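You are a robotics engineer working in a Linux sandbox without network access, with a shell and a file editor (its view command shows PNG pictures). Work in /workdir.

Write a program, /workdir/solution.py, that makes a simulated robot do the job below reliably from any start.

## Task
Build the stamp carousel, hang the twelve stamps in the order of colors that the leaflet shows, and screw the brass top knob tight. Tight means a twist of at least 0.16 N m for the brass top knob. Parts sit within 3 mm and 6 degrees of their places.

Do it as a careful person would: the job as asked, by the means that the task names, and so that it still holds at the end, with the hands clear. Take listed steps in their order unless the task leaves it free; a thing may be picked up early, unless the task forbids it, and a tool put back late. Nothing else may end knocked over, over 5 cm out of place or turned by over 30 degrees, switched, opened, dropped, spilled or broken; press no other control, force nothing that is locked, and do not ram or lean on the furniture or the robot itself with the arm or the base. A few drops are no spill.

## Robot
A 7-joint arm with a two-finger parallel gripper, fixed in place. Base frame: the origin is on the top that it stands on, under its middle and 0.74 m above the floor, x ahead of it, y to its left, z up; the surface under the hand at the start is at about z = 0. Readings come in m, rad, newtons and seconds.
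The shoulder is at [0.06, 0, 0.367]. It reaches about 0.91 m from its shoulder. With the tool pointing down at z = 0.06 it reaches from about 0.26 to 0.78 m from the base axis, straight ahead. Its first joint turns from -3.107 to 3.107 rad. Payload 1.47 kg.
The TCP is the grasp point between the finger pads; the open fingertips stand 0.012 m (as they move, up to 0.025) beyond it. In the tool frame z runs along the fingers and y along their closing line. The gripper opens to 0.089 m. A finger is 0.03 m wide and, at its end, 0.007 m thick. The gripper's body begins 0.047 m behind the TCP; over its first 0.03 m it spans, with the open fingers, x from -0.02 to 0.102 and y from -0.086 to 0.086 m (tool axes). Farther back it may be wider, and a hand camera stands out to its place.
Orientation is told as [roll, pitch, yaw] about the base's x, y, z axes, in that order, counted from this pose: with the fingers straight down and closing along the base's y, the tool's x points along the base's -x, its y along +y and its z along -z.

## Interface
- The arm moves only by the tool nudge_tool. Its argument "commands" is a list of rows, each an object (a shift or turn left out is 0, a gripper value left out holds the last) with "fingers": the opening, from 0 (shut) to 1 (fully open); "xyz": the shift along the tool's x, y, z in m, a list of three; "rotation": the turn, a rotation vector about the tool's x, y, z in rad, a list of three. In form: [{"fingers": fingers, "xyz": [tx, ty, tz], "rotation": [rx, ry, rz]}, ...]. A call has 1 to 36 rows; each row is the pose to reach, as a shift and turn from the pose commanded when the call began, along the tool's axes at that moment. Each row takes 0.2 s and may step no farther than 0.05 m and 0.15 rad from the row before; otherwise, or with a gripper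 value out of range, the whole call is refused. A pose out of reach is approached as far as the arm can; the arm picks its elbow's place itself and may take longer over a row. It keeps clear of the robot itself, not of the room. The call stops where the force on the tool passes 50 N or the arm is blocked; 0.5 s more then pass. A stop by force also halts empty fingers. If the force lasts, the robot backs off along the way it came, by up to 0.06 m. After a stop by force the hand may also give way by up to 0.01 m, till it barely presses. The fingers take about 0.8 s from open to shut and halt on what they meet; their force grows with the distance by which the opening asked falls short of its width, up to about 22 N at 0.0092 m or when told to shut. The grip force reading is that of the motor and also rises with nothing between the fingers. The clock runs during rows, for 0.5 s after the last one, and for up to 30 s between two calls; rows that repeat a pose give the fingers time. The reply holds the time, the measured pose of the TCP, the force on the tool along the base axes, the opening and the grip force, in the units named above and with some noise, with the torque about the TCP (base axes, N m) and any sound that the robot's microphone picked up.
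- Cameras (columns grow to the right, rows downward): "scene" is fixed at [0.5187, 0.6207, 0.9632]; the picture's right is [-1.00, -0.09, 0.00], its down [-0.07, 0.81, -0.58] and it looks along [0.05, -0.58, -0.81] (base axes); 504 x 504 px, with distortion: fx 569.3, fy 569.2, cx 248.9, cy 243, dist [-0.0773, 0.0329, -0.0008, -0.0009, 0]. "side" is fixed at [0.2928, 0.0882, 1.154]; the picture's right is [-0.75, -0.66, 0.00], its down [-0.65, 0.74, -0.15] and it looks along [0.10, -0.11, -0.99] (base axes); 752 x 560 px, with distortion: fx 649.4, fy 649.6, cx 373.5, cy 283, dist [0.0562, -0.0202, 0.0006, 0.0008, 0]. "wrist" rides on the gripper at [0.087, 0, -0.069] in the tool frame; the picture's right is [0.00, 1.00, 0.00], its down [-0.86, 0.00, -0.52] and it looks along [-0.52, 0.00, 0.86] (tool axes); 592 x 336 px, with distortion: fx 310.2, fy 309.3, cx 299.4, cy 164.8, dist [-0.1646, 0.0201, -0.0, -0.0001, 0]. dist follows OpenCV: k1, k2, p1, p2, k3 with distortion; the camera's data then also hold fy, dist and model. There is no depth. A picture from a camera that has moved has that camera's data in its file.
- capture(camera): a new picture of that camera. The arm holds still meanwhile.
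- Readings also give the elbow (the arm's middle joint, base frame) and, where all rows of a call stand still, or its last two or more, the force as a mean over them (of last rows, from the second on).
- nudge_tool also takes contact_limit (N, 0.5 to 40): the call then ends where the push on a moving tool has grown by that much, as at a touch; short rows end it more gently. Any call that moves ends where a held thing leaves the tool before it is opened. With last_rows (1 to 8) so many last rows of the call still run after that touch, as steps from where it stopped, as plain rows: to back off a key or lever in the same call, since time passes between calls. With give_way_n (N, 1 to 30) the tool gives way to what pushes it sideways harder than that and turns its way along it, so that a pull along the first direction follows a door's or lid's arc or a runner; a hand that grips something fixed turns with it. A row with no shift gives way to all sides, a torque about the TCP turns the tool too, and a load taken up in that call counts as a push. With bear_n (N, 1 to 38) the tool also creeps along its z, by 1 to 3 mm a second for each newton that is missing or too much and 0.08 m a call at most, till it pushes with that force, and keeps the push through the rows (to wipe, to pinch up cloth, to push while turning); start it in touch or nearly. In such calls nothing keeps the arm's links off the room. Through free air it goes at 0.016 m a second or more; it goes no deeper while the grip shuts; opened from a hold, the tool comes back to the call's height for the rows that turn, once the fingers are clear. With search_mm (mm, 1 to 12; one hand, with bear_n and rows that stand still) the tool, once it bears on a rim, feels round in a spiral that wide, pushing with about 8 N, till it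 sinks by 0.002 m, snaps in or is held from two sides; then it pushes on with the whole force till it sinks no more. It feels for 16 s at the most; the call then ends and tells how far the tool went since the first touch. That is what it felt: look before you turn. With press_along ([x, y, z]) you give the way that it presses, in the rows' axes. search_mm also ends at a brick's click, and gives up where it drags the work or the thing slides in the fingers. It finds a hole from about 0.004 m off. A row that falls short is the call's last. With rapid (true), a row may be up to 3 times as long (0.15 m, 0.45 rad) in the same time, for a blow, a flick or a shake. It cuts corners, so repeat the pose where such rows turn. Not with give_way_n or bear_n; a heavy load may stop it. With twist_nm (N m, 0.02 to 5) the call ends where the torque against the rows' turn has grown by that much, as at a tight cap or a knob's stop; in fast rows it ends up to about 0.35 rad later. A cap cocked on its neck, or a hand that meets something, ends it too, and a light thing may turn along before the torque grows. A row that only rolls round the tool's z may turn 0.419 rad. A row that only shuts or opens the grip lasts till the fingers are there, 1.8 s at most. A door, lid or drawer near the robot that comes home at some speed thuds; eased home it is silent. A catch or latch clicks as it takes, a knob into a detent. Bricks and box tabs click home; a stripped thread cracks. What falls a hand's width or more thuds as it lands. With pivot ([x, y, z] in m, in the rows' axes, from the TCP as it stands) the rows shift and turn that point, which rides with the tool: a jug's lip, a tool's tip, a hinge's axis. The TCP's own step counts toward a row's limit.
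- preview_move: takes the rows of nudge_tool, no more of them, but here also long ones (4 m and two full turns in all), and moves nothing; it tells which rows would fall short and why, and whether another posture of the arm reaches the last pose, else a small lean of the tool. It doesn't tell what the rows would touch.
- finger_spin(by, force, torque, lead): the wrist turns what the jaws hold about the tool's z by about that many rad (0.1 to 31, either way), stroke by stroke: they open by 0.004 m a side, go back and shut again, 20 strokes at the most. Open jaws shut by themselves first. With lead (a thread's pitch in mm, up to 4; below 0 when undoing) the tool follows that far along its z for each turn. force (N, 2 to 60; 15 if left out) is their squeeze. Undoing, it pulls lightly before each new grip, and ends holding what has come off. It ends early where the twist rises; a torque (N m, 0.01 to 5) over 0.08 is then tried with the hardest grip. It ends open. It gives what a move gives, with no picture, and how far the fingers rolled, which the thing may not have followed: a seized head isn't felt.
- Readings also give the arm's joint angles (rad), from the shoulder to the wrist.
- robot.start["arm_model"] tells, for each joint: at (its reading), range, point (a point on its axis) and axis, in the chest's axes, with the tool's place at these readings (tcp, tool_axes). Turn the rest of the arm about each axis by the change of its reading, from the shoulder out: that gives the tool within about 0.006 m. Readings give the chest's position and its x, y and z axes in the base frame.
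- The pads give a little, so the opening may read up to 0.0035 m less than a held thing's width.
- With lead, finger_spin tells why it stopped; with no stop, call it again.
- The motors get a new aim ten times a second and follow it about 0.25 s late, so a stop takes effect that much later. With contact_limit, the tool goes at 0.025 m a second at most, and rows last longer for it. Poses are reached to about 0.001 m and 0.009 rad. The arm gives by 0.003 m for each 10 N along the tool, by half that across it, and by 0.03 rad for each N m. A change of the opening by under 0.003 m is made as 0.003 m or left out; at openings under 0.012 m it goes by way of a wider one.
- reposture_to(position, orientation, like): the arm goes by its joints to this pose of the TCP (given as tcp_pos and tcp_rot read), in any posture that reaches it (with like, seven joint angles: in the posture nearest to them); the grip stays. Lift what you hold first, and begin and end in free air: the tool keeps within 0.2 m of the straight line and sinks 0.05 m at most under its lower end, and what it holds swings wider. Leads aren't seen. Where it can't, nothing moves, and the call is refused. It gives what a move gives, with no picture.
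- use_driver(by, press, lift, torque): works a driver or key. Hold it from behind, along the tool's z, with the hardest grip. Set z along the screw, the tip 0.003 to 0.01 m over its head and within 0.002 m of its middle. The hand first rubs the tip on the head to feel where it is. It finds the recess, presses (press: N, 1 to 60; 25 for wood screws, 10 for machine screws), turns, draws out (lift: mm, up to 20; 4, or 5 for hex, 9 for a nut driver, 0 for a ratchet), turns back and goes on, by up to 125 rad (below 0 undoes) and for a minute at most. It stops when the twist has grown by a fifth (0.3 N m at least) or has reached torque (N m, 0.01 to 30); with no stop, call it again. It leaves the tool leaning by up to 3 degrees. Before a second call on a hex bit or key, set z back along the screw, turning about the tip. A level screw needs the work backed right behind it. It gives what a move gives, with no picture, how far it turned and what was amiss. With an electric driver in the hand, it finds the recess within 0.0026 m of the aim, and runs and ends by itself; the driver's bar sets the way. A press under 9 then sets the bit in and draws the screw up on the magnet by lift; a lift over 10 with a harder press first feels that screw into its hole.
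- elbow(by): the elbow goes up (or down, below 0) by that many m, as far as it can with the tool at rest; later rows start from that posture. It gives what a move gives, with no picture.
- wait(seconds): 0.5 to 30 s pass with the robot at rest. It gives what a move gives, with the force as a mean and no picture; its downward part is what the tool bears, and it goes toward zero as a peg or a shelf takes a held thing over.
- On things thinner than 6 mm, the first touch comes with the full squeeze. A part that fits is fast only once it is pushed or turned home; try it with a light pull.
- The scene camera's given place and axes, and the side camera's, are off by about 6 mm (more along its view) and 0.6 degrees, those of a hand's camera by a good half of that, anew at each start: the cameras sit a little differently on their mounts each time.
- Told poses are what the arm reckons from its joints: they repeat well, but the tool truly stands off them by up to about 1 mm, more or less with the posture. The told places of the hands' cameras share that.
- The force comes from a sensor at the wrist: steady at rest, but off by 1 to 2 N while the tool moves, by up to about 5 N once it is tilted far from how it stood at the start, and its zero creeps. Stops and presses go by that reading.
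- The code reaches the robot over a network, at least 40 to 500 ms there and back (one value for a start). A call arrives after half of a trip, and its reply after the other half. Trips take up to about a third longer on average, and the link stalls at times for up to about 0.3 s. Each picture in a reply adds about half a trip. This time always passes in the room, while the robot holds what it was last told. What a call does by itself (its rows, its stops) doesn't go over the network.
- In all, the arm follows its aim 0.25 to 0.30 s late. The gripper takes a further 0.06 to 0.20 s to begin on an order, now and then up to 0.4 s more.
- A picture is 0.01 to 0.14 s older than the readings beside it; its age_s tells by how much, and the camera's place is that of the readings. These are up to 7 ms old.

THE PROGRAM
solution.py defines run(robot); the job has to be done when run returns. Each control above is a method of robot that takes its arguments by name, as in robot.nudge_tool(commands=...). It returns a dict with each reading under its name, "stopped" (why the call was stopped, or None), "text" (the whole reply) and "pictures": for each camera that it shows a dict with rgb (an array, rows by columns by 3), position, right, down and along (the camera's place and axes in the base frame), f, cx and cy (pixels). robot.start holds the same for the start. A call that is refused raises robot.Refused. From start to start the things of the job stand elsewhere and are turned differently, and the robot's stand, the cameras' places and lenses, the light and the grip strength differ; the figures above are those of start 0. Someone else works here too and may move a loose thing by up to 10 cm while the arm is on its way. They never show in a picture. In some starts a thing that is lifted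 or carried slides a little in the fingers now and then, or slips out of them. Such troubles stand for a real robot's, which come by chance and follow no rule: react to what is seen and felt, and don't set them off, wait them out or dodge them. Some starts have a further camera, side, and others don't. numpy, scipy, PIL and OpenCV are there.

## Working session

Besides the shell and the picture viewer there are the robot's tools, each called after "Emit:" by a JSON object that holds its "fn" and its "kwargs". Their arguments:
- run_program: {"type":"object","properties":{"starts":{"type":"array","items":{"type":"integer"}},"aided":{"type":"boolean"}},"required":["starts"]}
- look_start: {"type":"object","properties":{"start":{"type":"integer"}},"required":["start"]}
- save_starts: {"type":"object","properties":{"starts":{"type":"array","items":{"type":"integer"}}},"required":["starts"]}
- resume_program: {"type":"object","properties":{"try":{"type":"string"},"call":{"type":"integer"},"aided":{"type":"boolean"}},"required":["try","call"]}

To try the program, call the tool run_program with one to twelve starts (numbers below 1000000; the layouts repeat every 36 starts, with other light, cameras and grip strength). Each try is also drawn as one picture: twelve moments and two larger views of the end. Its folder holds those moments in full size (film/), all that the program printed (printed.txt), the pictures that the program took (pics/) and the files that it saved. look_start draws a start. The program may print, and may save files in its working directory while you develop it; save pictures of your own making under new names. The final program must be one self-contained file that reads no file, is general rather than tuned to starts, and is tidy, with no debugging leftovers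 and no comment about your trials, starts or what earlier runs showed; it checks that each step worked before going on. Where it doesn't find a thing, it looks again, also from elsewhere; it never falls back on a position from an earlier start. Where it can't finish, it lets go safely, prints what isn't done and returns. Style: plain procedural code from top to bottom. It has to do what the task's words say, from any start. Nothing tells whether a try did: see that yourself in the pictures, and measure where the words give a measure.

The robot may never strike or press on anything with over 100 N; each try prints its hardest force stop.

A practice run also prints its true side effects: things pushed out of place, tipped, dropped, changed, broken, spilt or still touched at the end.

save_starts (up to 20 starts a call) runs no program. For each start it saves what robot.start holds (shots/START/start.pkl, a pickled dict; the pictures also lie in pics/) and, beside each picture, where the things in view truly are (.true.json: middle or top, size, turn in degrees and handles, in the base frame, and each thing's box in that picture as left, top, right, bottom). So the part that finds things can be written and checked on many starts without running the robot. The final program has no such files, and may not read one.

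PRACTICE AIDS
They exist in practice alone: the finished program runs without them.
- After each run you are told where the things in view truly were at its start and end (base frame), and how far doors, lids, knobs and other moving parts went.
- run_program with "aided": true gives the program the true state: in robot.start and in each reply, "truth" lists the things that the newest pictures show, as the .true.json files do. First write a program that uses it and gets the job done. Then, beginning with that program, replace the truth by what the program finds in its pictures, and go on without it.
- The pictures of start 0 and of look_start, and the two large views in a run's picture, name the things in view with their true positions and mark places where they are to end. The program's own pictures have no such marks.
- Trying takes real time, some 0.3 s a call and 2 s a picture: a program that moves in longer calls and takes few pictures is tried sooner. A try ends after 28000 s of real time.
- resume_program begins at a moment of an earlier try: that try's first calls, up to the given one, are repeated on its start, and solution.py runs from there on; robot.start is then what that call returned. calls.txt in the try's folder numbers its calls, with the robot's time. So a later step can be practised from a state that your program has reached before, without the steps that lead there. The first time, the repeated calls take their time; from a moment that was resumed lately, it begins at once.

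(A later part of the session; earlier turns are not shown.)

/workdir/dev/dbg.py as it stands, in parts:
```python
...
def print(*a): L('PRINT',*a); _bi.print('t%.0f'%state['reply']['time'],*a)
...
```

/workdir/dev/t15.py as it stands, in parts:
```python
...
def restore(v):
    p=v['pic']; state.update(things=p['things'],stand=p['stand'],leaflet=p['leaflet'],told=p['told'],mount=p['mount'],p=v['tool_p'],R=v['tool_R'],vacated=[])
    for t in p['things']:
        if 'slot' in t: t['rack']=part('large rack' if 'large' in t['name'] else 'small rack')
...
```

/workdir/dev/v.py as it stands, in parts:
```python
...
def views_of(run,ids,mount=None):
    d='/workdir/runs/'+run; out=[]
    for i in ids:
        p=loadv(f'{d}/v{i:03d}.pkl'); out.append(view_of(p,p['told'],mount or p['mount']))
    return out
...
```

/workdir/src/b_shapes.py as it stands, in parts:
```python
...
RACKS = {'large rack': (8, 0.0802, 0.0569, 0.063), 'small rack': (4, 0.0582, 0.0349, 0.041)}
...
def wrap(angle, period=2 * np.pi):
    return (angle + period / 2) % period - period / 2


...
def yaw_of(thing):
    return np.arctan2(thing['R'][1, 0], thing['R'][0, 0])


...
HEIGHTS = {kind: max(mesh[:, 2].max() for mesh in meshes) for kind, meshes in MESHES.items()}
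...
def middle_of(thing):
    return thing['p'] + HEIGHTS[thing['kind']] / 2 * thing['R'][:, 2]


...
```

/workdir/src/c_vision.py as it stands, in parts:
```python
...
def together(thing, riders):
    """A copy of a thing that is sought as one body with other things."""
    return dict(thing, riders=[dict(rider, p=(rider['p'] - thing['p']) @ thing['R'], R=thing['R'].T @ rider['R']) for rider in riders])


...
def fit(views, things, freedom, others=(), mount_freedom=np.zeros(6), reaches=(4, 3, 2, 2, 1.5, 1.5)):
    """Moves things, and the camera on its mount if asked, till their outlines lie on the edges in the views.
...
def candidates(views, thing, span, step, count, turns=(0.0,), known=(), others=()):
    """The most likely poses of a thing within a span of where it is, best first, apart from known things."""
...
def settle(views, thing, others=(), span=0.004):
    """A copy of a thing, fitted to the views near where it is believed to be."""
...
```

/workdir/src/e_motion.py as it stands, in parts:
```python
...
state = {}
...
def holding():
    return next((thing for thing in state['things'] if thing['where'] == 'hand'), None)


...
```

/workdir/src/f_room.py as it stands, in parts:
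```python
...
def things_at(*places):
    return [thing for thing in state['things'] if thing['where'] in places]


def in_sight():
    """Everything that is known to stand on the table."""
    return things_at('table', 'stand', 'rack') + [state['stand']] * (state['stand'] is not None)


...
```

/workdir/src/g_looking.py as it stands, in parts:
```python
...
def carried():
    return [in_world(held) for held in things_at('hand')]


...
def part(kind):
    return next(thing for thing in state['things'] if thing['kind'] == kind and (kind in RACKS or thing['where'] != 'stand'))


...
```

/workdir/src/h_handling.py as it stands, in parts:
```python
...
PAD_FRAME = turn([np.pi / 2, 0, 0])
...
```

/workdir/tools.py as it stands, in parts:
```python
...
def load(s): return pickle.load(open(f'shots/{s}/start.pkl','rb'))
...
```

```bash
cd /workdir && cat dev/v.py dev/t15.py dev/show.py dev/ed.py dev/lg.sh; tail -42 runs/014_start18/log.txt | cut -c1-260; cat runs/014_start18/printed.txt
```

```text
import sys,pickle,glob; sys.path.insert(0,'/workdir')
import tools as TL
for f in sorted(glob.glob('/workdir/src/*.py')): exec(compile(open(f).read(),f,'exec'))
np.set_printoptions(precision=4,suppress=True,linewidth=200)
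R0=np.diag([-1.,1,-1])
def loadv(f):
    p=pickle.load(open(f,'rb'))
    if p['rgb'].ndim<3: p['rgb']=cv2.imdecode(p['rgb'],1)
    return p
def mount_of(s):
    d=TL.load(s); o,A=told_camera(d['pictures']['wrist']); R=Rotation.from_euler('xyz',d['tcp_rot']).as_matrix()@R0
    return dict(p=R.T@(o-d['tcp_pos']),R=R.T@A,slack=10)
def view_of(pic,told,mount,w=None):
    if isinstance(pic,str): pic=loadv(pic)
    v=hand_view(pic,told,mount,pic.get('w',0.0888) if w is None else w); v['pic']=pic; return v
def views_of(run,ids,mount=None):
    d='/workdir/runs/'+run; out=[]
    for i in ids:
        p=loadv(f'{d}/v{i:03d}.pkl'); out.append(view_of(p,p['told'],mount or p['mount']))
    return out
def overlay(view,things,k=3,others=(),box=None,gain=1.0):
    im=cv2.resize(np.clip(view['rgb']*gain,0,255).astype(np.uint8),None,fx=k,fy=k,interpolation=cv2.INTER_CUBIC)
    e=cv2.morphologyEx(cv2.resize(view['free'].astype(np.uint8),None,fx=k,fy=k,interpolation=cv2.INTER_NEAREST),cv2.MORPH_GRADIENT,np.ones((2,2),np.uint8))>0
    im[e]=(0,255,255)
    allp=[]
    for t in things:
        pts,n=outline(view,t,others); px=project(view,pts); ok=is_free(view,px); px=px[ok]; allp.append(px)
        for u in px: cv2.circle(im,tuple(np.round((u+.5)*k-.5).astype(int)),0 if k<3 else 1,(0,255,0),-1)
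    if box=='auto':
        a=np.vstack(allp); 
        if len(a)==0: return im[:10,:10]
        lo=np.maximum(a.min(0)-12,0); hi=a.max(0)+12; box=(*lo.astype(int),*hi.astype(int))
    if box is not None: im=im[box[1]*k:box[3]*k,box[0]*k:box[2]*k]
    return im
XY=np.array([.02,.02,0,0,0,0]); XYA=np.array([.02,.02,0,0,0,.2]); MF=np.array([.003,.003,.004,.006,.006,.006])
KIND={'carousel stand':'stand','large stamp rack':'large rack','small stamp rack':'small rack'}
def truth_of(views):
    out=[]
    for v in views:
        for t in v['pic'].get('truth') or []:
            if not any(o['name']==t['name'] and np.allclose(o['centre'],t['centre'],atol=3e-3) for o in out): out.append(t)
    return out
def nearest_true(T,p):
    d=[np.linalg.norm((np.array(t['centre'])-p)[:2]) for t in T]; k=int(np.argmin(d)); return T[k]['name'],d[k]
SET=[0,1,2,4,5,8,11,12,13,18,20,34]
def survey_set(s,run='011'):
    p=pickle.load(open(f'runs/{run}_start{s}/v001.pkl','rb')); m=dict(p['mount'])
    vs=[view_of(f'runs/{run}_start{s}/v{i:03d}.pkl',p['told'],m) for i in range(1,12)]
    return vs,truth_of(vs),m
def true_things(T):
    out=[]
    for t in T:
        k=KIND.get(t['name'],'stamp' if t['name'].endswith('stamp') else t['name']); c=t['centre']
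        out.append(dict(make_thing(k,[c[0],c[1],0 if k=='stand' else .004]),name=t['name']))
    return out
import os; os.chdir("/workdir"); from v import *
import time
def restore(v):
    p=v['pic']; state.update(things=p['things'],stand=p['stand'],leaflet=p['leaflet'],told=p['told'],mount=p['mount'],p=v['tool_p'],R=v['tool_R'],vacated=[])
    for t in p['things']:
        if 'slot' in t: t['rack']=part('large rack' if 'large' in t['name'] else 'small rack')
if __name__=='__main__':
    vs=views_of('013_start10',(66,67)); restore(vs[0]); t0=time.time()
    f=settle(vs,carousel(),carried(),0.008); print(f['match'],f['p']-state['stand']['p'],time.time()-t0)
    vs=views_of('013_start10',(68,69)); t0=time.time(); state['stand']['p']+=(0.05,0.03,0); arrange()
    found=candidates(vs,carousel(),0.12,0.006,4,np.arange(-np.pi,np.pi,np.pi/24)); fit(vs,found,FLAT_TURNING,reaches=(6,4,3,2,1.5)); print([(f['p'],f['match'],wrap(yaw_of(f)-yaw_of(state['stand']))) for f in found],time.time()-t0)
    v=views_of('013_start0',(62,))[0]; restore(v); rack=part('small rack'); t0=time.time()
    hung=[s for s in things_at('rack') if s['rack'] is rack]; others=[t for t in in_sight() if t is not rack and not any(t is s for s in hung)]+carried()
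    f=settle([v],together(rack,hung),others,0.006); print(f['match'],f['p']-rack['p'],yaw_of(f),yaw_of(rack),time.time()-t0)
    v=views_of('013_start1',(20,))[0]; restore(v); s=[t for t in state['things'] if t['kind']=='long sleeve' and not is_upright(t)][0]
    pl=plan_grasp(s,[]); print({k:x for k,x in pl.items() if k!='poses'})
    for lean in (-0.95,-0.85,-0.75,-0.65):
        h=in_tool(s,*grasp_pose(s,-1.23,lean)); p,R=carrying_pose(h,0.022*UP,0); print(lean,lean_of(h),suits(h),p,hand_corners(p,R,hand_blocks(0.02)[:2])[:,2].min(),room(p,R,0.02,SURFACES['stand']), room(*grasp_pose(s,-1.38,lean),0.038,obstacles([s])))
import sys; sys.path.insert(0,'/workdir')
from tools import *
run=glob.glob('runs/%s'%sys.argv[1])[0]; ims=[]
ids=[]
for a in sys.argv[2].split(','):
    ids+= list(range(int(a.split('-')[0]),int(a.split('-')[1])+1)) if '-' in a else [int(a)]
k=float(sys.argv[4]) if len(sys.argv)>4 else 1
for i in ids:
    p=pickle.load(open(f'{run}/v{i:03d}.pkl','rb')); p['rgb']=p['rgb'] if p['rgb'].ndim==3 else cv2.imdecode(p['rgb'],1); im=cv2.resize(p['rgb'],None,fx=k,fy=k,interpolation=cv2.INTER_AREA if k<1 else cv2.INTER_CUBIC); cv2.putText(im,f"{i} {p['tag']}",(5,15),0,.5,(0,255,0)); ims.append(im)
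save('a.png',grid(ims,int(sys.argv[3]) if len(sys.argv)>3 else 3))
def sub(f,a,b,n=1):
    f='/workdir/'+f; s=open(f).read(); assert s.count(a)==n,(f,a[:60],s.count(a)); open(f,'w').write(s.replace(a,b))
def cut(f,a,b,new):
    f='/workdir/'+f; s=open(f).read(); i=s.index(a); j=s.index(b,i+1) if b else len(s); open(f,'w').write(s[:i]+new+s[j:])
#!/bin/bash
# lg.sh run pattern before after [nth]
f=/workdir/runs/$1/log.txt; n=$(grep -n -- "$2" $f | sed -n "${5:-1}p" | cut -d: -f1)
sed -n "$((n>$3 ? n-$3 : 1)),$((n+$4))p" $f | sed -e "s/the commanded pose is now the measured one//; s/stamp for slot /st/g; s/ of the \(.\)[a-z]* rack/\1/g; s/  */ /g" | cut -c1-${W:-230}
< thread  seat seen: -0.0011 0.0006
> release stand
   [329] nudge1 t941 [0.4012, 0.385, 0.2211] [0.01, -0.01, -0.56] F [-0.1, 0.0, 0.3] w 0.0288 q [0.5, 0.3, 0.3, 2.0, -0.1, 0.8, -1.6]
   [330] nudge8 t944 [0.4008, 0.385, 0.2814] [0.01, -0.01, -0.56] F [0.0, 0.6, 0.0] w 0.0288 q [0.5, 0.2, 0.3, 2.0, -0.1, 1.0, -1.7]
> screw_on knob@[0.2278 0.7827 0.004 ]
>> thread knob@[0.2278 0.7827 0.004 ]
>>> pick knob@[0.2278 0.7827 0.004 ]
>>>> plan_grasp knob@[0.2278 0.7827 0.004 ]
<<<< plan_grasp {'cost': 1.32, 'yaw': -1.64, 'lean': -0.45, 'opening': 0.046, 'room': 0.036}
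   [331] nudge13 t948 [0.2239, 0.744, 0.1043] [0.0, 0.45, -1.64] F [0.8, -0.1, 0.6] w 0.046 q [1.2, 1.1, 0.2, 1.3, -0.1, 0.4, -0.1]
   [332] picture v092 wrist 
   [333] nudge17 t953 [0.2272, 0.7771, 0.0363] [-0.0, 0.45, -1.64] F [1.2, 0.2, 0.4] w 0.046 q [1.3, 1.4, 0.2, 0.8, -0.1, 0.5, -0.1]
   [334] nudge1 t955 [0.2272, 0.777, 0.0361] [-0.01, 0.45, -1.64] F [0.9, 0.3, 0.6] w 0.0276 q [1.3, 1.4, 0.2, 0.8, -0.1, 0.5, -0.2]
   [335] picture v093 wrist 
>>>> see_in_hand
<<<< see_in_hand  part seen: 0.9718 [ 0.0007 -0.0004  0.0003] in hand: 0.4546 [0.     0.0004 0.    ] 0.9454 [-0.0081 -0.0002  0.006 ] -0.3485
>>>> lift
   [336] nudge6 t958 [0.2271, 0.7766, 0.1014] [-0.0, 0.45, -1.64] F [1.0, -0.1, -0.4] w 0.0276 q [1.3, 1.2, 0.2, 1.0, -0.1, 0.5, -0.1]
   [337] nudge18 t963 [0.4061, 0.3817, 0.2916] [-0.0, 0.45, -0.95] F [1.5, 0.3, -0.3] w 0.0276 q [0.0, 0.2, 0.7, 2.0, 0.4, 1.0, -1.7]
   [338] picture v094 wrist 
>>> see_in_hand
<<< see_in_hand  in hand: 0.5221 [0.     0.0003 0.    ] 0.7350 [ 0.0053  0.0001 -0.0032] -0.1872
>>> has_stayed
<<< has_stayed  stand seen: 0.5961 [-0.0003 -0.0001  0.    ] 0.0003
   [339] nudge2 t966 [0.4061, 0.3819, 0.2736] [-0.0, 0.45, -0.95] F [1.7, 0.1, -0.1] w 0.0276 q [0.0, 0.2, 0.7, 2.0, 0.4, 0.9, -1.7]
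   [340] nudge1 t968 [0.4055, 0.38, 0.2726] [-0.0, 0.45, -0.95] F [1.6, 0.1, -0.3] w 0.0276 q [0.0, 0.2, 0.7, 2.0, 0.4, 0.9, -1.7]
   [341] nudge1 t969 [0.4047, 0.3815, 0.2734] [-0.0, 0.45, -0.95] F [1.9, 0.1, -0.3] w 0.0276 q [0.0, 0.2, 0.7, 2.0, 0.4, 0.9, -1.7]
>>> lower_to 0.2175
   [342] nudge6 t971 [0.405, 0.3807, 0.2579] [-0.0, 0.45, -0.96] F [-0.2, -4.4, 0.7] w 0.0276 q [0.0, 0.3, 0.7, 2.0, 0.4, 0.9, -1.7] stopped in row 6: touch
<<< lower_to True
<< thread  seat seen: 0.0023 0.0004
   [343] nudge1 t973 [0.4052, 0.3813, 0.2597] [-0.0, 0.45, -0.96] F [1.6, 0.1, 1.0] w 0.042 q [0.0, 0.3, 0.7, 2.0, 0.4, 0.9, -1.7]
   [344] nudge5 t975 [0.4013, 0.3854, 0.2538] [0.0, 0.0, -0.96] F [0.0, 0.0, -0.2] w 0.042 q [0.3, 0.3, 0.6, 2.0, -0.2, 0.9, -1.2]
   [345] finge0 t1040 [0.4012, 0.3847, 0.2489] [-0.0, 0.0, 1.31] F [-0.3, 0.2, 0.0] w 0.0428 q [0.7, 0.2, 0.1, 2.0, -0.0, 0.9, 2.7] fingers rolled: 19.722 strokes: 7
   [346] finge0 t1104 [0.4014, 0.3855, 0.245] [0.0, 0.0, 1.31] F [0.1, 0.2, 0.0] w 0.0415 q [0.8, 0.2, 0.1, 2.0, -0.0, 0.9, 2.7] fingers rolled: 15.708 strokes: 6
   [347] finge0 t1128 [0.4013, 0.3852, 0.2448] [0.01, 0.01, -3.13] F [0.2, 0.4, 0.1] w 0.0415 q [0.6, 0.2, 0.3, 2.0, -0.1, 0.9, 0.9] fingers rolled: 2.286 strokes: 3 stopped: the twist at the wrist rose to the torque asked for
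   [348] nudge4 t1130 [0.401, 0.385, 0.3253] [0.01, 0.01, -3.13] F [-0.1, 0.1, -0.3] w 0.0415 q [0.6, 0.2, 0.3, 1.9, -0.1, 1.1, 0.9]
   [349] nudge14 t1134 [0.4105, 0.4846, 0.3113] [-0.0, -0.26, -1.65] F [0.2, 0.5, -0.6] w 0.0888 q [0.7, 0.7, 0.5, 1.1, -0.4, 1.6, -0.3]
   [350] picture v095 wrist 
   [351] nudge12 t1139 [0.3053, 0.4102, 0.3113] [0.0, -0.26, -0.26] F [-0.6, 0.4, -0.4] w 0.0888 q [0.4, 0.0, 0.7, 2.1, -0.3, 1.0, -1.6]
   [352] picture v096 wrist 
PRINT Done.
t1139 Done.
```

```bash
cd /workdir && W=210 dev/lg.sh 014_start18 'lower_to' 8 14 1; cat > dev/t20.py <<'E'
from t15 import *
for i in range(78,97):
    v=views_of('014_start18',(i,))[0]; restore(v); out=[i,v['pic']['tag']]
    for kind in RACKS:
        rack=part(kind)
        if rack['where']!='stand': continue
        hung=[s for s in things_at('rack') if s['rack'] is rack]; others=[t for t in in_sight() if t is not rack and not any(t is s for s in hung)]+carried()
        f=settle([v],together(rack,hung),others,0.006)
        if f['match']>0.3: out+=[kind,'%.2f'%f['match'],(f['p']-rack['p'])[:2],'%.1f'%np.degrees(yaw_of(f))]
    print(*out)
E
cd dev && python t20.py
```

```text
 [41] nudge8 t149 [0.231, 0.2123, 0.1179] [0.0, -0.63, -1.11] F [-1.9, -0.4, -1.5] w 0.0199 q [1.0, 0.2, 0.2, 2.6, -0.6, 0.9, -0.3]
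 [42] nudge12 t152 [0.3915, 0.3978, 0.3077] [0.0, -0.63, -0.55] F [-1.9, -0.9, -1.5] w 0.0199 q [1.0, 0.2, 0.2, 1.9, -0.7, 1.2, -1.1]
 [43] picture v018 wrist 
>> see_in_hand
<< see_in_hand in hand: 0.9221 [-0. 0.0003 -0. ] 0.9450 [-0.0012 0. 0.0011] 0.0460
>> has_stayed
<< has_stayed stand seen: 0.9243 [-0.0002 0.0008 0. ] -0.0005
 [44] nudge2 t155 [0.3912, 0.3975, 0.2902] [-0.0, -0.64, -0.55] F [-2.1, -0.3, -1.3] w 0.0199 q [1.0, 0.2, 0.2, 1.9, -0.7, 1.2, -1.1]
>> lower_to 0.0160
 [45] nudge36 t163 [0.3911, 0.398, 0.141] [-0.0, -0.64, -0.55] F [-2.6, -1.0, -1.5] w 0.0199 q [1.0, 0.5, 0.1, 2.0, -0.9, 0.9, -0.8] stopped in row 33: touch
 [46] nudge1 t186 [0.3887, 0.3924, 0.0706] [-0.0, -0.65, -0.58] F [0.1, -0.4, 9.0] w 0.0199 q [1.1, 0.7, 0.0, 1.9, -1.0, 0.9, -0.7] the tool went since the first touch: [-0.0021, -0.0058, -0.0003]
<< lower_to True
< thread seat seen: -0.0001 0.0064
> release stand
 [47] nudge1 t189 [0.3887, 0.3924, 0.0705] [-0.0, -0.65, -0.58] F [-1.9, -0.7, -1.3] w 0.0307 q [1.1, 0.7, 0.0, 1.9, -1.0, 0.9, -0.7]
 [48] nudge8 t192 [0.3558, 0.4109, 0.113] [-0.0, -0.64, -0.57] F [-2.2, -0.6, -1.3] w 0.0307 q [1.1, 0.6, 0.1, 2.0, -0.9, 1.0, -0.7]
> thread large rack@[0.3746 0.739 0.004 ]
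>> pick large rack@[0.3746 0.739 0.004 ]
>>> plan_grasp large rack@[0.3746 0.739 0.004 ]
<<< plan_grasp {'cost': 0.544, 'yaw': 0.718, 'lean': 0.58, 'opening': 0.046, 'room': 0.031}
 [49] nudge12 t195 [0.3393, 0.7068, 0.0992] [0.0, -0.58, 0.72] F [-0.8, -0.8, 0.2] w 0.046 q [1.0, 1.1, 0.3, 1.2, -1.1, 0.5, -1.9]
 [50] picture v019 wrist 
 [51] nudge16 t201 [0.3689, 0.7344, 0.0378] [0.0, -0.58, 0.72] F [-0.5, -1.0, 0.1] w 0.046 q [1.1, 1.4, 0.3, 0.8, -1.0, 0.6, -2.0]
78 see_rack large rack 0.77 [0.0003 0.    ] -140.6 small rack 0.85 [0.0006 0.0002] -1.6
79 see_rack large rack 0.81 [-0.0001 -0.    ] -142.3 small rack 0.88 [0.0005 0.    ] -91.3
80 pick large rack 0.43 [0.001  0.0013] -140.8 small rack 0.64 [0.0037 0.0003] -90.9
81 pick large rack 0.61 [0.0034 0.0021] -141.7
82 see_rack large rack 0.76 [ 0.0002 -0.0002] -141.9 small rack 0.86 [0.0008 0.0003] -90.6
83 see_rack large rack 0.81 [0.     0.0001] -143.1 small rack 0.76 [ 0.0005 -0.0001] -137.4
84 measure_rod large rack 0.81 [0.0001 0.0001] -143.2 small rack 0.86 [0.0004 0.    ] -137.4
85 measure_rod large rack 0.85 [0.0005 0.0002] -143.2 small rack 0.85 [0.0007 0.0002] -137.6
86 pick
87 pick
88 thread large rack 0.81 [ 0.0002 -0.0006] -142.9 small rack 0.82 [ 0.0003 -0.0005] -137.5
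89 pick large rack 0.50 [0.001  0.0026] -143.2 small rack 0.89 [ 0.0004 -0.0031] -137.9
90 pick large rack 0.39 [-0.0025  0.0017] -137.2
91 thread large rack 0.85 [ 0.0004 -0.0002] -144.0 small rack 0.84 [ 0.0004 -0.0001] -137.8
92 pick
93 pick
94 thread large rack 0.92 [-0.0001 -0.0001] -144.7 small rack 0.70 [0.0001 0.0001] -138.3
95 None large rack 0.83 [0.     0.0004] -146.5 small rack 0.73 [0.0003 0.0007] -141.0
96 None large rack 0.75 [ 0.0004 -0.    ] -146.1 small rack 0.68 [0.0005 0.0001] -140.3
```

```bash
cd /workdir && cat > dev/lt.py <<'E'
import sys,re,glob
for f in sorted(sum([glob.glob('runs/%s/log.txt'%a) for a in sys.argv[1:]],[])):
    L=open(f).read().split('\n'); name=''; 
    for i,l in enumerate(L):
        m=re.match(r'>+ thread (.*)@',l)
        if m: name=m.group(1)
        if re.match(r'>+ lower_to',l):
            j=i-1
            while 'F [' not in L[j]: j-=1
            g=lambda l:(eval(re.search(r'\] \w+ t\d+ (\[.*?\])',l).group(1)),eval(re.search(r'F (\[.*?\])',l).group(1)))
            p0,F0=g(L[j]); out=[]; j=i+1
            while j<len(L) and not L[j].startswith('<'):
                if 'F [' in L[j]:
                    p,F=g(L[j]); k='S' if 'went since' in L[j] or 'nudge1 ' in L[j] and abs(p[2]-pp[2])>0.001 else 'T' if 'touch' in L[j] else 'w' if 'wait' in L[j] else 'm'
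                    if k in 'ST': out.append('%s z%.0f xy(%.1f,%.1f) F(%.0f,%.0f,%.0f)'%(k,1000*(p[2]-p0[2])+241,1000*(p[0]-p0[0]),1000*(p[1]-p0[1]),*[a-b for a,b in zip(F,F0)]))
                    pp=p
                j+=1
            print(f[5:-8],name,' | '.join(out))
E
python dev/lt.py '013*' '014*'
```

```text
013_start0 long sleeve T z234 xy(0.8,0.2) F(1,0,0) | S z168 xy(1.2,0.4) F(4,0,1) | T z148 xy(1.1,0.2) F(2,1,-0) | S z87 xy(1.0,0.3) F(4,2,1) | T z80 xy(1.2,0.4) F(4,0,0) | S z29 xy(1.2,0.0) F(-3,1,8)
013_start0 large rack T z234 xy(-0.8,-0.2) F(-0,0,-0) | S z153 xy(-0.8,0.1) F(-3,1,0) | T z141 xy(-0.7,0.0) F(-1,1,0) | S z79 xy(-0.6,0.2) F(-5,0,4)
013_start0 long sleeve T z221 xy(0.0,0.3) F(0,0,-0) | S z143 xy(0.2,0.5) F(1,3,1) | T z142 xy(0.0,0.4) F(2,1,-0) | S z99 xy(0.9,0.2) F(0,2,8)
013_start0 small rack T z149 xy(0.3,-0.8) F(-0,0,2)
013_start10 long sleeve T z30 xy(-0.2,0.0) F(0,-0,0)
013_start10 large rack T z234 xy(0.1,-0.7) F(-0,-1,1) | S z154 xy(0.1,-2.4) F(-0,0,0) | T z80 xy(0.4,-2.5) F(-1,-1,0)
013_start10 long sleeve T z233 xy(0.1,-0.9) F(-0,-2,1) | S z153 xy(-0.5,-2.4) F(1,-1,1) | T z99 xy(-0.2,-2.6) F(-0,0,0)
013_start10 small rack T z220 xy(-0.1,-0.3) F(-1,0,-0) | S z149 xy(-1.1,-0.3) F(2,-0,2)
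013_start13 long sleeve T z178 xy(1.4,-0.4) F(1,0,-0) | S z106 xy(1.3,-0.2) F(4,0,1) | T z92 xy(1.3,-0.5) F(2,0,-0) | S z29 xy(0.2,0.0) F(3,-1,5)
013_start13 large rack T z234 xy(0.0,0.1) F(-0,0,0) | S z155 xy(-0.6,0.3) F(-2,3,1) | T z99 xy(-0.7,0.0) F(-1,2,0) | S z79 xy(-1.0,-1.1) F(4,2,4)
013_start13 long sleeve T z98 xy(0.6,-0.2) F(0,-0,1)
013_start13 small rack T z150 xy(0.5,0.2) F(-0,0,2)
013_start13 short sleeve T z234 xy(0.7,0.9) F(0,1,0) | S z169 xy(0.7,2.1) F(0,0,1)
013_start3 long sleeve T z29 xy(0.5,0.3) F(0,-1,1)
013_start4 long sleeve T z203 xy(-0.1,0.3) F(-1,0,-0) | S z136 xy(-0.3,0.8) F(-3,3,1) | T z128 xy(-0.2,0.6) F(-2,2,-1) | S z63 xy(-0.3,0.7) F(-3,3,1) | T z60 xy(-0.3,0.7) F(-1,1,0) | S z29 xy(-3.5,1.2) F(0,4,10)
013_start6 long sleeve T z28 xy(-0.1,-0.4) F(-0,0,1)
013_start6 large rack T z202 xy(-0.5,1.0) F(0,1,-0) | S z126 xy(-0.5,0.7) F(-1,3,0) | T z124 xy(-0.5,0.8) F(-1,1,0) | S z79 xy(-1.8,2.6) F(2,2,5)
013_start6 long sleeve T z99 xy(-0.2,-1.0) F(-0,0,1)
013_start6 small rack T z150 xy(0.4,-0.7) F(-0,0,2)
013_start7 long sleeve T z236 xy(0.7,0.1) F(0,0,1) | S z155 xy(0.5,-3.4) F(0,-0,-0) | T z29 xy(1.1,-3.8) F(1,0,0)
014_start18 long sleeve T z92 xy(-0.1,0.5) F(-0,-1,-0) | S z21 xy(-2.5,-5.1) F(2,-0,10)
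014_start18 large rack T z229 xy(0.4,-0.3) F(-0,-0,0) | S z149 xy(-1.2,-4.8) F(-0,0,-0) | T z72 xy(-1.2,-4.7) F(-1,-0,-0)
014_start18 long sleeve T z92 xy(-0.6,-0.2) F(-0,0,1)
014_start18 small rack T z212 xy(0.0,-0.6) F(0,-0,-0) | S z142 xy(-0.7,-0.7) F(3,1,-1)
014_start18 short sleeve T z226 xy(0.1,-0.1) F(-0,-0,0) | S z162 xy(0.3,-1.0) F(-4,0,8)
014_start18 dish T z226 xy(-0.4,-0.1) F(-0,0,-0) | S z187 xy(-1.2,-0.4) F(1,-0,0)
014_start18 knob T z226 xy(0.3,-0.8) F(-2,-4,1)
```

```bash
cd /workdir/dev && cat > t23.py <<'E'
from t15 import *
R=pickle.load(open('dev/held.pkl','rb'))
for kind,l in R.items():
    if kind=='stamp': l=l[::4]
    elif len(l)>20:
        k=[]; 
        for a in l:
            if sum(b[0]==a[0] for b in k)<4: k.append(a)
        l=k
    for run,i,tag in l:
        v=views_of(run,(i,))[0]; restore(v); held=holding()
        pads=dict(v,tool_p=np.zeros(3),tool_R=PAD_FRAME)
        g0=dict(held,p=PAD_FRAME@held['p'],R=PAD_FRAME@held['R']); g=dict(g0)
        fit([pads],[g],np.array([0.0001,0.0001,0.001,0,0,0.003]),reaches=(4,3,2,1.5))
        tr=candidates([pads],g,0.014,0.002,3,np.arange(-0.6,0.61,0.06)); fit([pads],tr,np.array([0.002,0.002,0.001,0,0,0.05])); b=max(tr,key=lambda t:t['match'])
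        ray=held['p']+0.6*HEIGHTS[kind]*held['R'][:,2]-state['mount']['p']; ray/=np.linalg.norm(ray); side=np.cross([0,1,0],ray)
        d=lambda t:PAD_FRAME.T@(middle_of(t)-middle_of(g0))*1000
        print(kind[:7],run[-7:],i,tag[:6],'loc %.2f s%.1f d%.1f r%.2f'%(g['match'],d(g)@side,d(g)@ray,wrap(yaw_of(g)-yaw_of(g0))),'| best %.2f s%.1f d%.1f r%.2f'%(b['match'],d(b)@side,d(b)@ray,wrap(yaw_of(b)-yaw_of(g0))))
E
python t23.py
```

```text
long sl _start0 13 thread loc 0.39 s0.1 d0.0 r0.00 | best 0.83 s1.3 d0.5 r0.09
long sl _start0 48 thread loc 0.65 s0.3 d-0.1 r-0.00 | best 0.70 s0.9 d1.1 r0.05
long sl start10 13 thread loc 0.70 s-0.1 d0.1 r0.00 | best 0.91 s0.4 d2.4 r-0.02
long sl start10 50 thread loc 0.69 s0.2 d-0.1 r-0.00 | best 0.84 s1.3 d3.8 r0.11
long sl start13 13 thread loc 0.50 s0.1 d-0.0 r0.00 | best 0.89 s1.4 d0.2 r0.05
long sl start13 44 thread loc 0.38 s0.0 d-0.0 r-0.00 | best 0.91 s1.3 d-1.6 r-0.02
long sl _start3 13 thread loc 0.81 s0.1 d-0.1 r-0.00 | best 0.93 s0.9 d2.2 r-0.00
long sl _start4 13 thread loc 0.60 s-0.0 d0.1 r0.00 | best 0.85 s-0.2 d2.0 r-0.01
long sl _start6 13 thread loc 0.66 s0.1 d-0.1 r-0.00 | best 0.90 s-0.0 d-2.0 r-0.04
long sl _start6 44 thread loc 0.68 s-0.0 d0.0 r0.00 | best 0.91 s-0.4 d-2.0 r-0.05
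long sl _start7 13 thread loc 0.88 s0.0 d0.1 r0.00 | best 0.87 s-0.0 d0.3 r-0.01
long sl start18 17 pick loc 0.75 s-0.1 d0.0 r0.00 | best 0.52 s-3.1 d3.5 r0.00
long sl start18 18 thread loc 0.95 s-0.1 d0.0 r0.00 | best 0.97 s-0.1 d0.9 r-0.03
long sl start18 62 pick loc 0.40 s-0.1 d0.0 r0.00 | best 0.61 s0.5 d10.6 r0.35
long sl start18 63 thread loc 0.40 s-0.1 d0.0 r0.00 | best 0.89 s0.1 d3.1 r0.02
large r _start0 15 thread loc 0.51 s0.3 d0.1 r0.00 | best 0.60 s0.3 d2.3 r-0.00
large r start10 15 thread loc 0.54 s0.1 d0.1 r0.01 | best 0.59 s0.2 d-0.5 r0.01
large r start13 15 thread loc 0.44 s0.2 d-0.1 r-0.00 | best 0.50 s0.7 d-0.2 r0.01
large r _start3 15 thread loc 0.47 s0.2 d0.0 r0.00 | best 0.50 s0.3 d0.1 r0.01
large r _start3 16 measur loc 0.49 s0.1 d-0.0 r0.00 | best 0.47 s0.3 d-0.0 r0.01
large r _start3 17 measur loc 0.58 s0.2 d-0.0 r0.00 | best 0.63 s0.3 d-0.6 r0.00
large r _start3 18 measur loc 0.47 s0.1 d-0.0 r0.00 | best 0.53 s0.2 d-0.5 r-0.00
large r _start4 15 thread loc 0.51 s-0.3 d0.0 r0.00 | best 0.51 s-0.3 d-0.3 r0.01
large r _start4 16 measur loc 0.54 s-0.3 d0.0 r0.00 | best 0.52 s-0.4 d-0.5 r0.00
large r _start4 17 measur loc 0.57 s-0.3 d-0.0 r0.00 | best 0.58 s-0.4 d-0.8 r0.01
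large r _start4 18 measur loc 0.53 s-0.4 d0.1 r0.00 | best 0.52 s-0.7 d-0.3 r-0.00
large r _start6 15 thread loc 0.41 s-0.1 d-0.0 r0.00 | best 0.47 s-0.7 d19.4 r-0.05
large r _start7 15 thread loc 0.48 s0.1 d0.1 r0.00 | best 0.55 s0.0 d1.2 r0.01
large r _start7 16 measur loc 0.54 s-0.0 d0.2 r0.01 | best 0.56 s-0.0 d0.9 r0.01
large r _start7 17 measur loc 0.61 s-0.0 d0.2 r0.01 | best 0.63 s0.0 d0.9 r0.01
large r _start7 18 measur loc 0.46 s0.0 d0.1 r0.01 | best 0.53 s-0.0 d1.3 r0.01
large r start18 20 pick loc 0.61 s-0.4 d0.1 r0.01 | best 0.63 s-0.5 d1.2 r0.01
large r start18 21 thread loc 0.47 s-0.2 d0.0 r0.00 | best 0.56 s-0.5 d1.4 r0.01
large r start18 22 thread loc 0.53 s-0.3 d0.1 r0.01 | best 0.59 s-0.5 d1.3 r0.01
stamp _start0 18 see_ra loc 0.78 s0.5 d-0.2 r-0.00 | best 0.84 s0.9 d-1.0 r-0.01
stamp _start0 30 see_ra loc 0.83 s0.4 d-0.2 r-0.00 | best 0.82 s0.7 d-1.4 r-0.01
stamp _start0 53 see_ra loc 0.88 s0.7 d-0.2 r-0.01 | best 0.92 s1.0 d-1.0 r-0.01
stamp _start0 63 see_ra loc 0.29 s0.2 d-0.1 r-0.00 | best 0.72 s2.7 d-3.8 r0.19
stamp _start0 67 see_ra loc 0.23 s0.1 d-0.0 r-0.00 | best 0.81 s4.6 d-8.0 r0.47
stamp start10 33 see_ra loc 0.43 s0.0 d-0.0 r-0.00 | best 0.65 s0.1 d-0.4 r-0.02
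stamp start10 45 see_ra loc 0.75 s-0.2 d0.0 r0.00 | best 0.86 s-0.5 d-1.4 r-0.01
stamp start10 64 see_ra loc 0.82 s-0.4 d0.1 r0.00 | best 0.82 s-0.6 d0.3 r-0.01
stamp start13 27 see_ra loc 0.73 s0.7 d-0.2 r-0.01 | best 0.90 s1.3 d-1.3 r-0.01
stamp start13 39 see_ra loc 0.42 s0.2 d-0.0 r-0.00 | best 0.87 s1.9 d-1.3 r-0.01
stamp start13 58 see_ra loc 0.77 s0.8 d-0.2 r-0.01 | best 0.90 s1.2 d-1.5 r-0.01
stamp _start6 27 see_ra loc 0.80 s-0.3 d0.1 r0.00 | best 0.81 s-0.3 d-0.8 r-0.01
stamp _start6 39 see_ra loc 0.77 s-0.4 d0.1 r0.00 | best 0.86 s-0.9 d-2.3 r-0.01
stamp _start6 58 see_ra loc 0.80 s-0.6 d0.1 r0.01 | best 0.84 s-0.9 d-0.9 r-0.01
stamp start18 33 see_ra loc 0.81 s-0.3 d0.1 r0.00 | best 0.84 s-0.3 d1.2 r-0.00
stamp start18 41 see_ra loc 0.87 s-0.3 d0.1 r0.00 | best 0.87 s-0.5 d0.6 r-0.01
stamp start18 49 see_ra loc 0.77 s-0.3 d0.1 r0.00 | best 0.81 s-0.6 d0.4 r-0.01
stamp start18 57 see_ra loc 0.72 s-0.4 d0.1 r0.00 | best 0.77 s-0.5 d1.0 r-0.01
stamp start18 74 see_ra loc 0.72 s-0.5 d0.2 r0.01 | best 0.75 s-1.0 d-0.5 r-0.00
stamp start18 82 see_ra loc 0.87 s-0.1 d0.0 r-0.00 | best 0.86 s-0.1 d0.3 r-0.01
small r _start0 50 thread loc 0.53 s0.7 d0.0 r-0.00 | best 0.57 s1.0 d-1.1 r-0.00
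small r start10 52 thread loc 0.48 s-0.0 d0.1 r0.00 | best 0.60 s-0.3 d4.4 r-0.01
small r start13 46 thread loc 0.48 s0.7 d-0.0 r-0.00 | best 0.60 s1.1 d-0.3 r0.01
small r _start6 46 thread loc 0.58 s-0.0 d0.1 r0.00 | best 0.61 s-0.1 d1.8 r-0.00
small r start18 65 pick loc 0.63 s-0.3 d0.1 r0.01 | best 0.65 s-0.4 d0.1 r0.02
small r start18 66 thread loc 0.69 s-0.3 d0.1 r0.01 | best 0.59 s-0.3 d1.6 r0.01
short s start13 63 thread loc 0.67 s0.3 d-0.0 r-0.00 | best 0.57 s1.8 d14.3 r0.09
short s start13 64 measur loc 0.78 s0.4 d0.0 r-0.00 | best 0.84 s0.3 d2.2 r-0.02
short s start13 65 measur loc 0.82 s0.4 d0.0 r-0.00 | best 0.88 s0.3 d2.2 r-0.01
short s start18 87 pick loc 0.72 s0.4 d0.0 r-0.00 | best 0.89 s0.3 d2.6 r-0.01
short s start18 88 thread loc 0.74 s0.4 d0.0 r-0.00 | best 0.81 s0.3 d3.0 r-0.01
dish start13 67 thread loc 0.34 s-0.0 d0.1 r-0.00 | best 0.84 s1.5 d3.8 r0.00
dish start13 68 measur loc 0.36 s0.0 d0.0 r-0.00 | best 0.69 s1.7 d11.2 r0.00
dish start13 69 measur loc 0.33 s0.0 d0.0 r-0.00 | best 0.73 s1.7 d11.1 r0.00
dish start13 70 measur loc 0.38 s-0.0 d0.0 r-0.00 | best 0.82 s1.4 d3.7 r-0.00
dish start18 90 pick loc 0.62 s0.2 d0.4 r0.00 | best 0.72 s0.4 d8.6 r-0.00
dish start18 91 thread loc 0.76 s0.2 d0.5 r0.01 | best 0.85 s0.3 d1.6 r-0.00
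knob start18 93 pick loc 0.69 s0.3 d0.0 r-0.00 | best 0.94 s-0.7 d8.9 r-0.26
knob start18 94 thread loc 0.59 s0.2 d0.0 r-0.00 | best 0.73 s1.3 d-6.0 r-0.19
```

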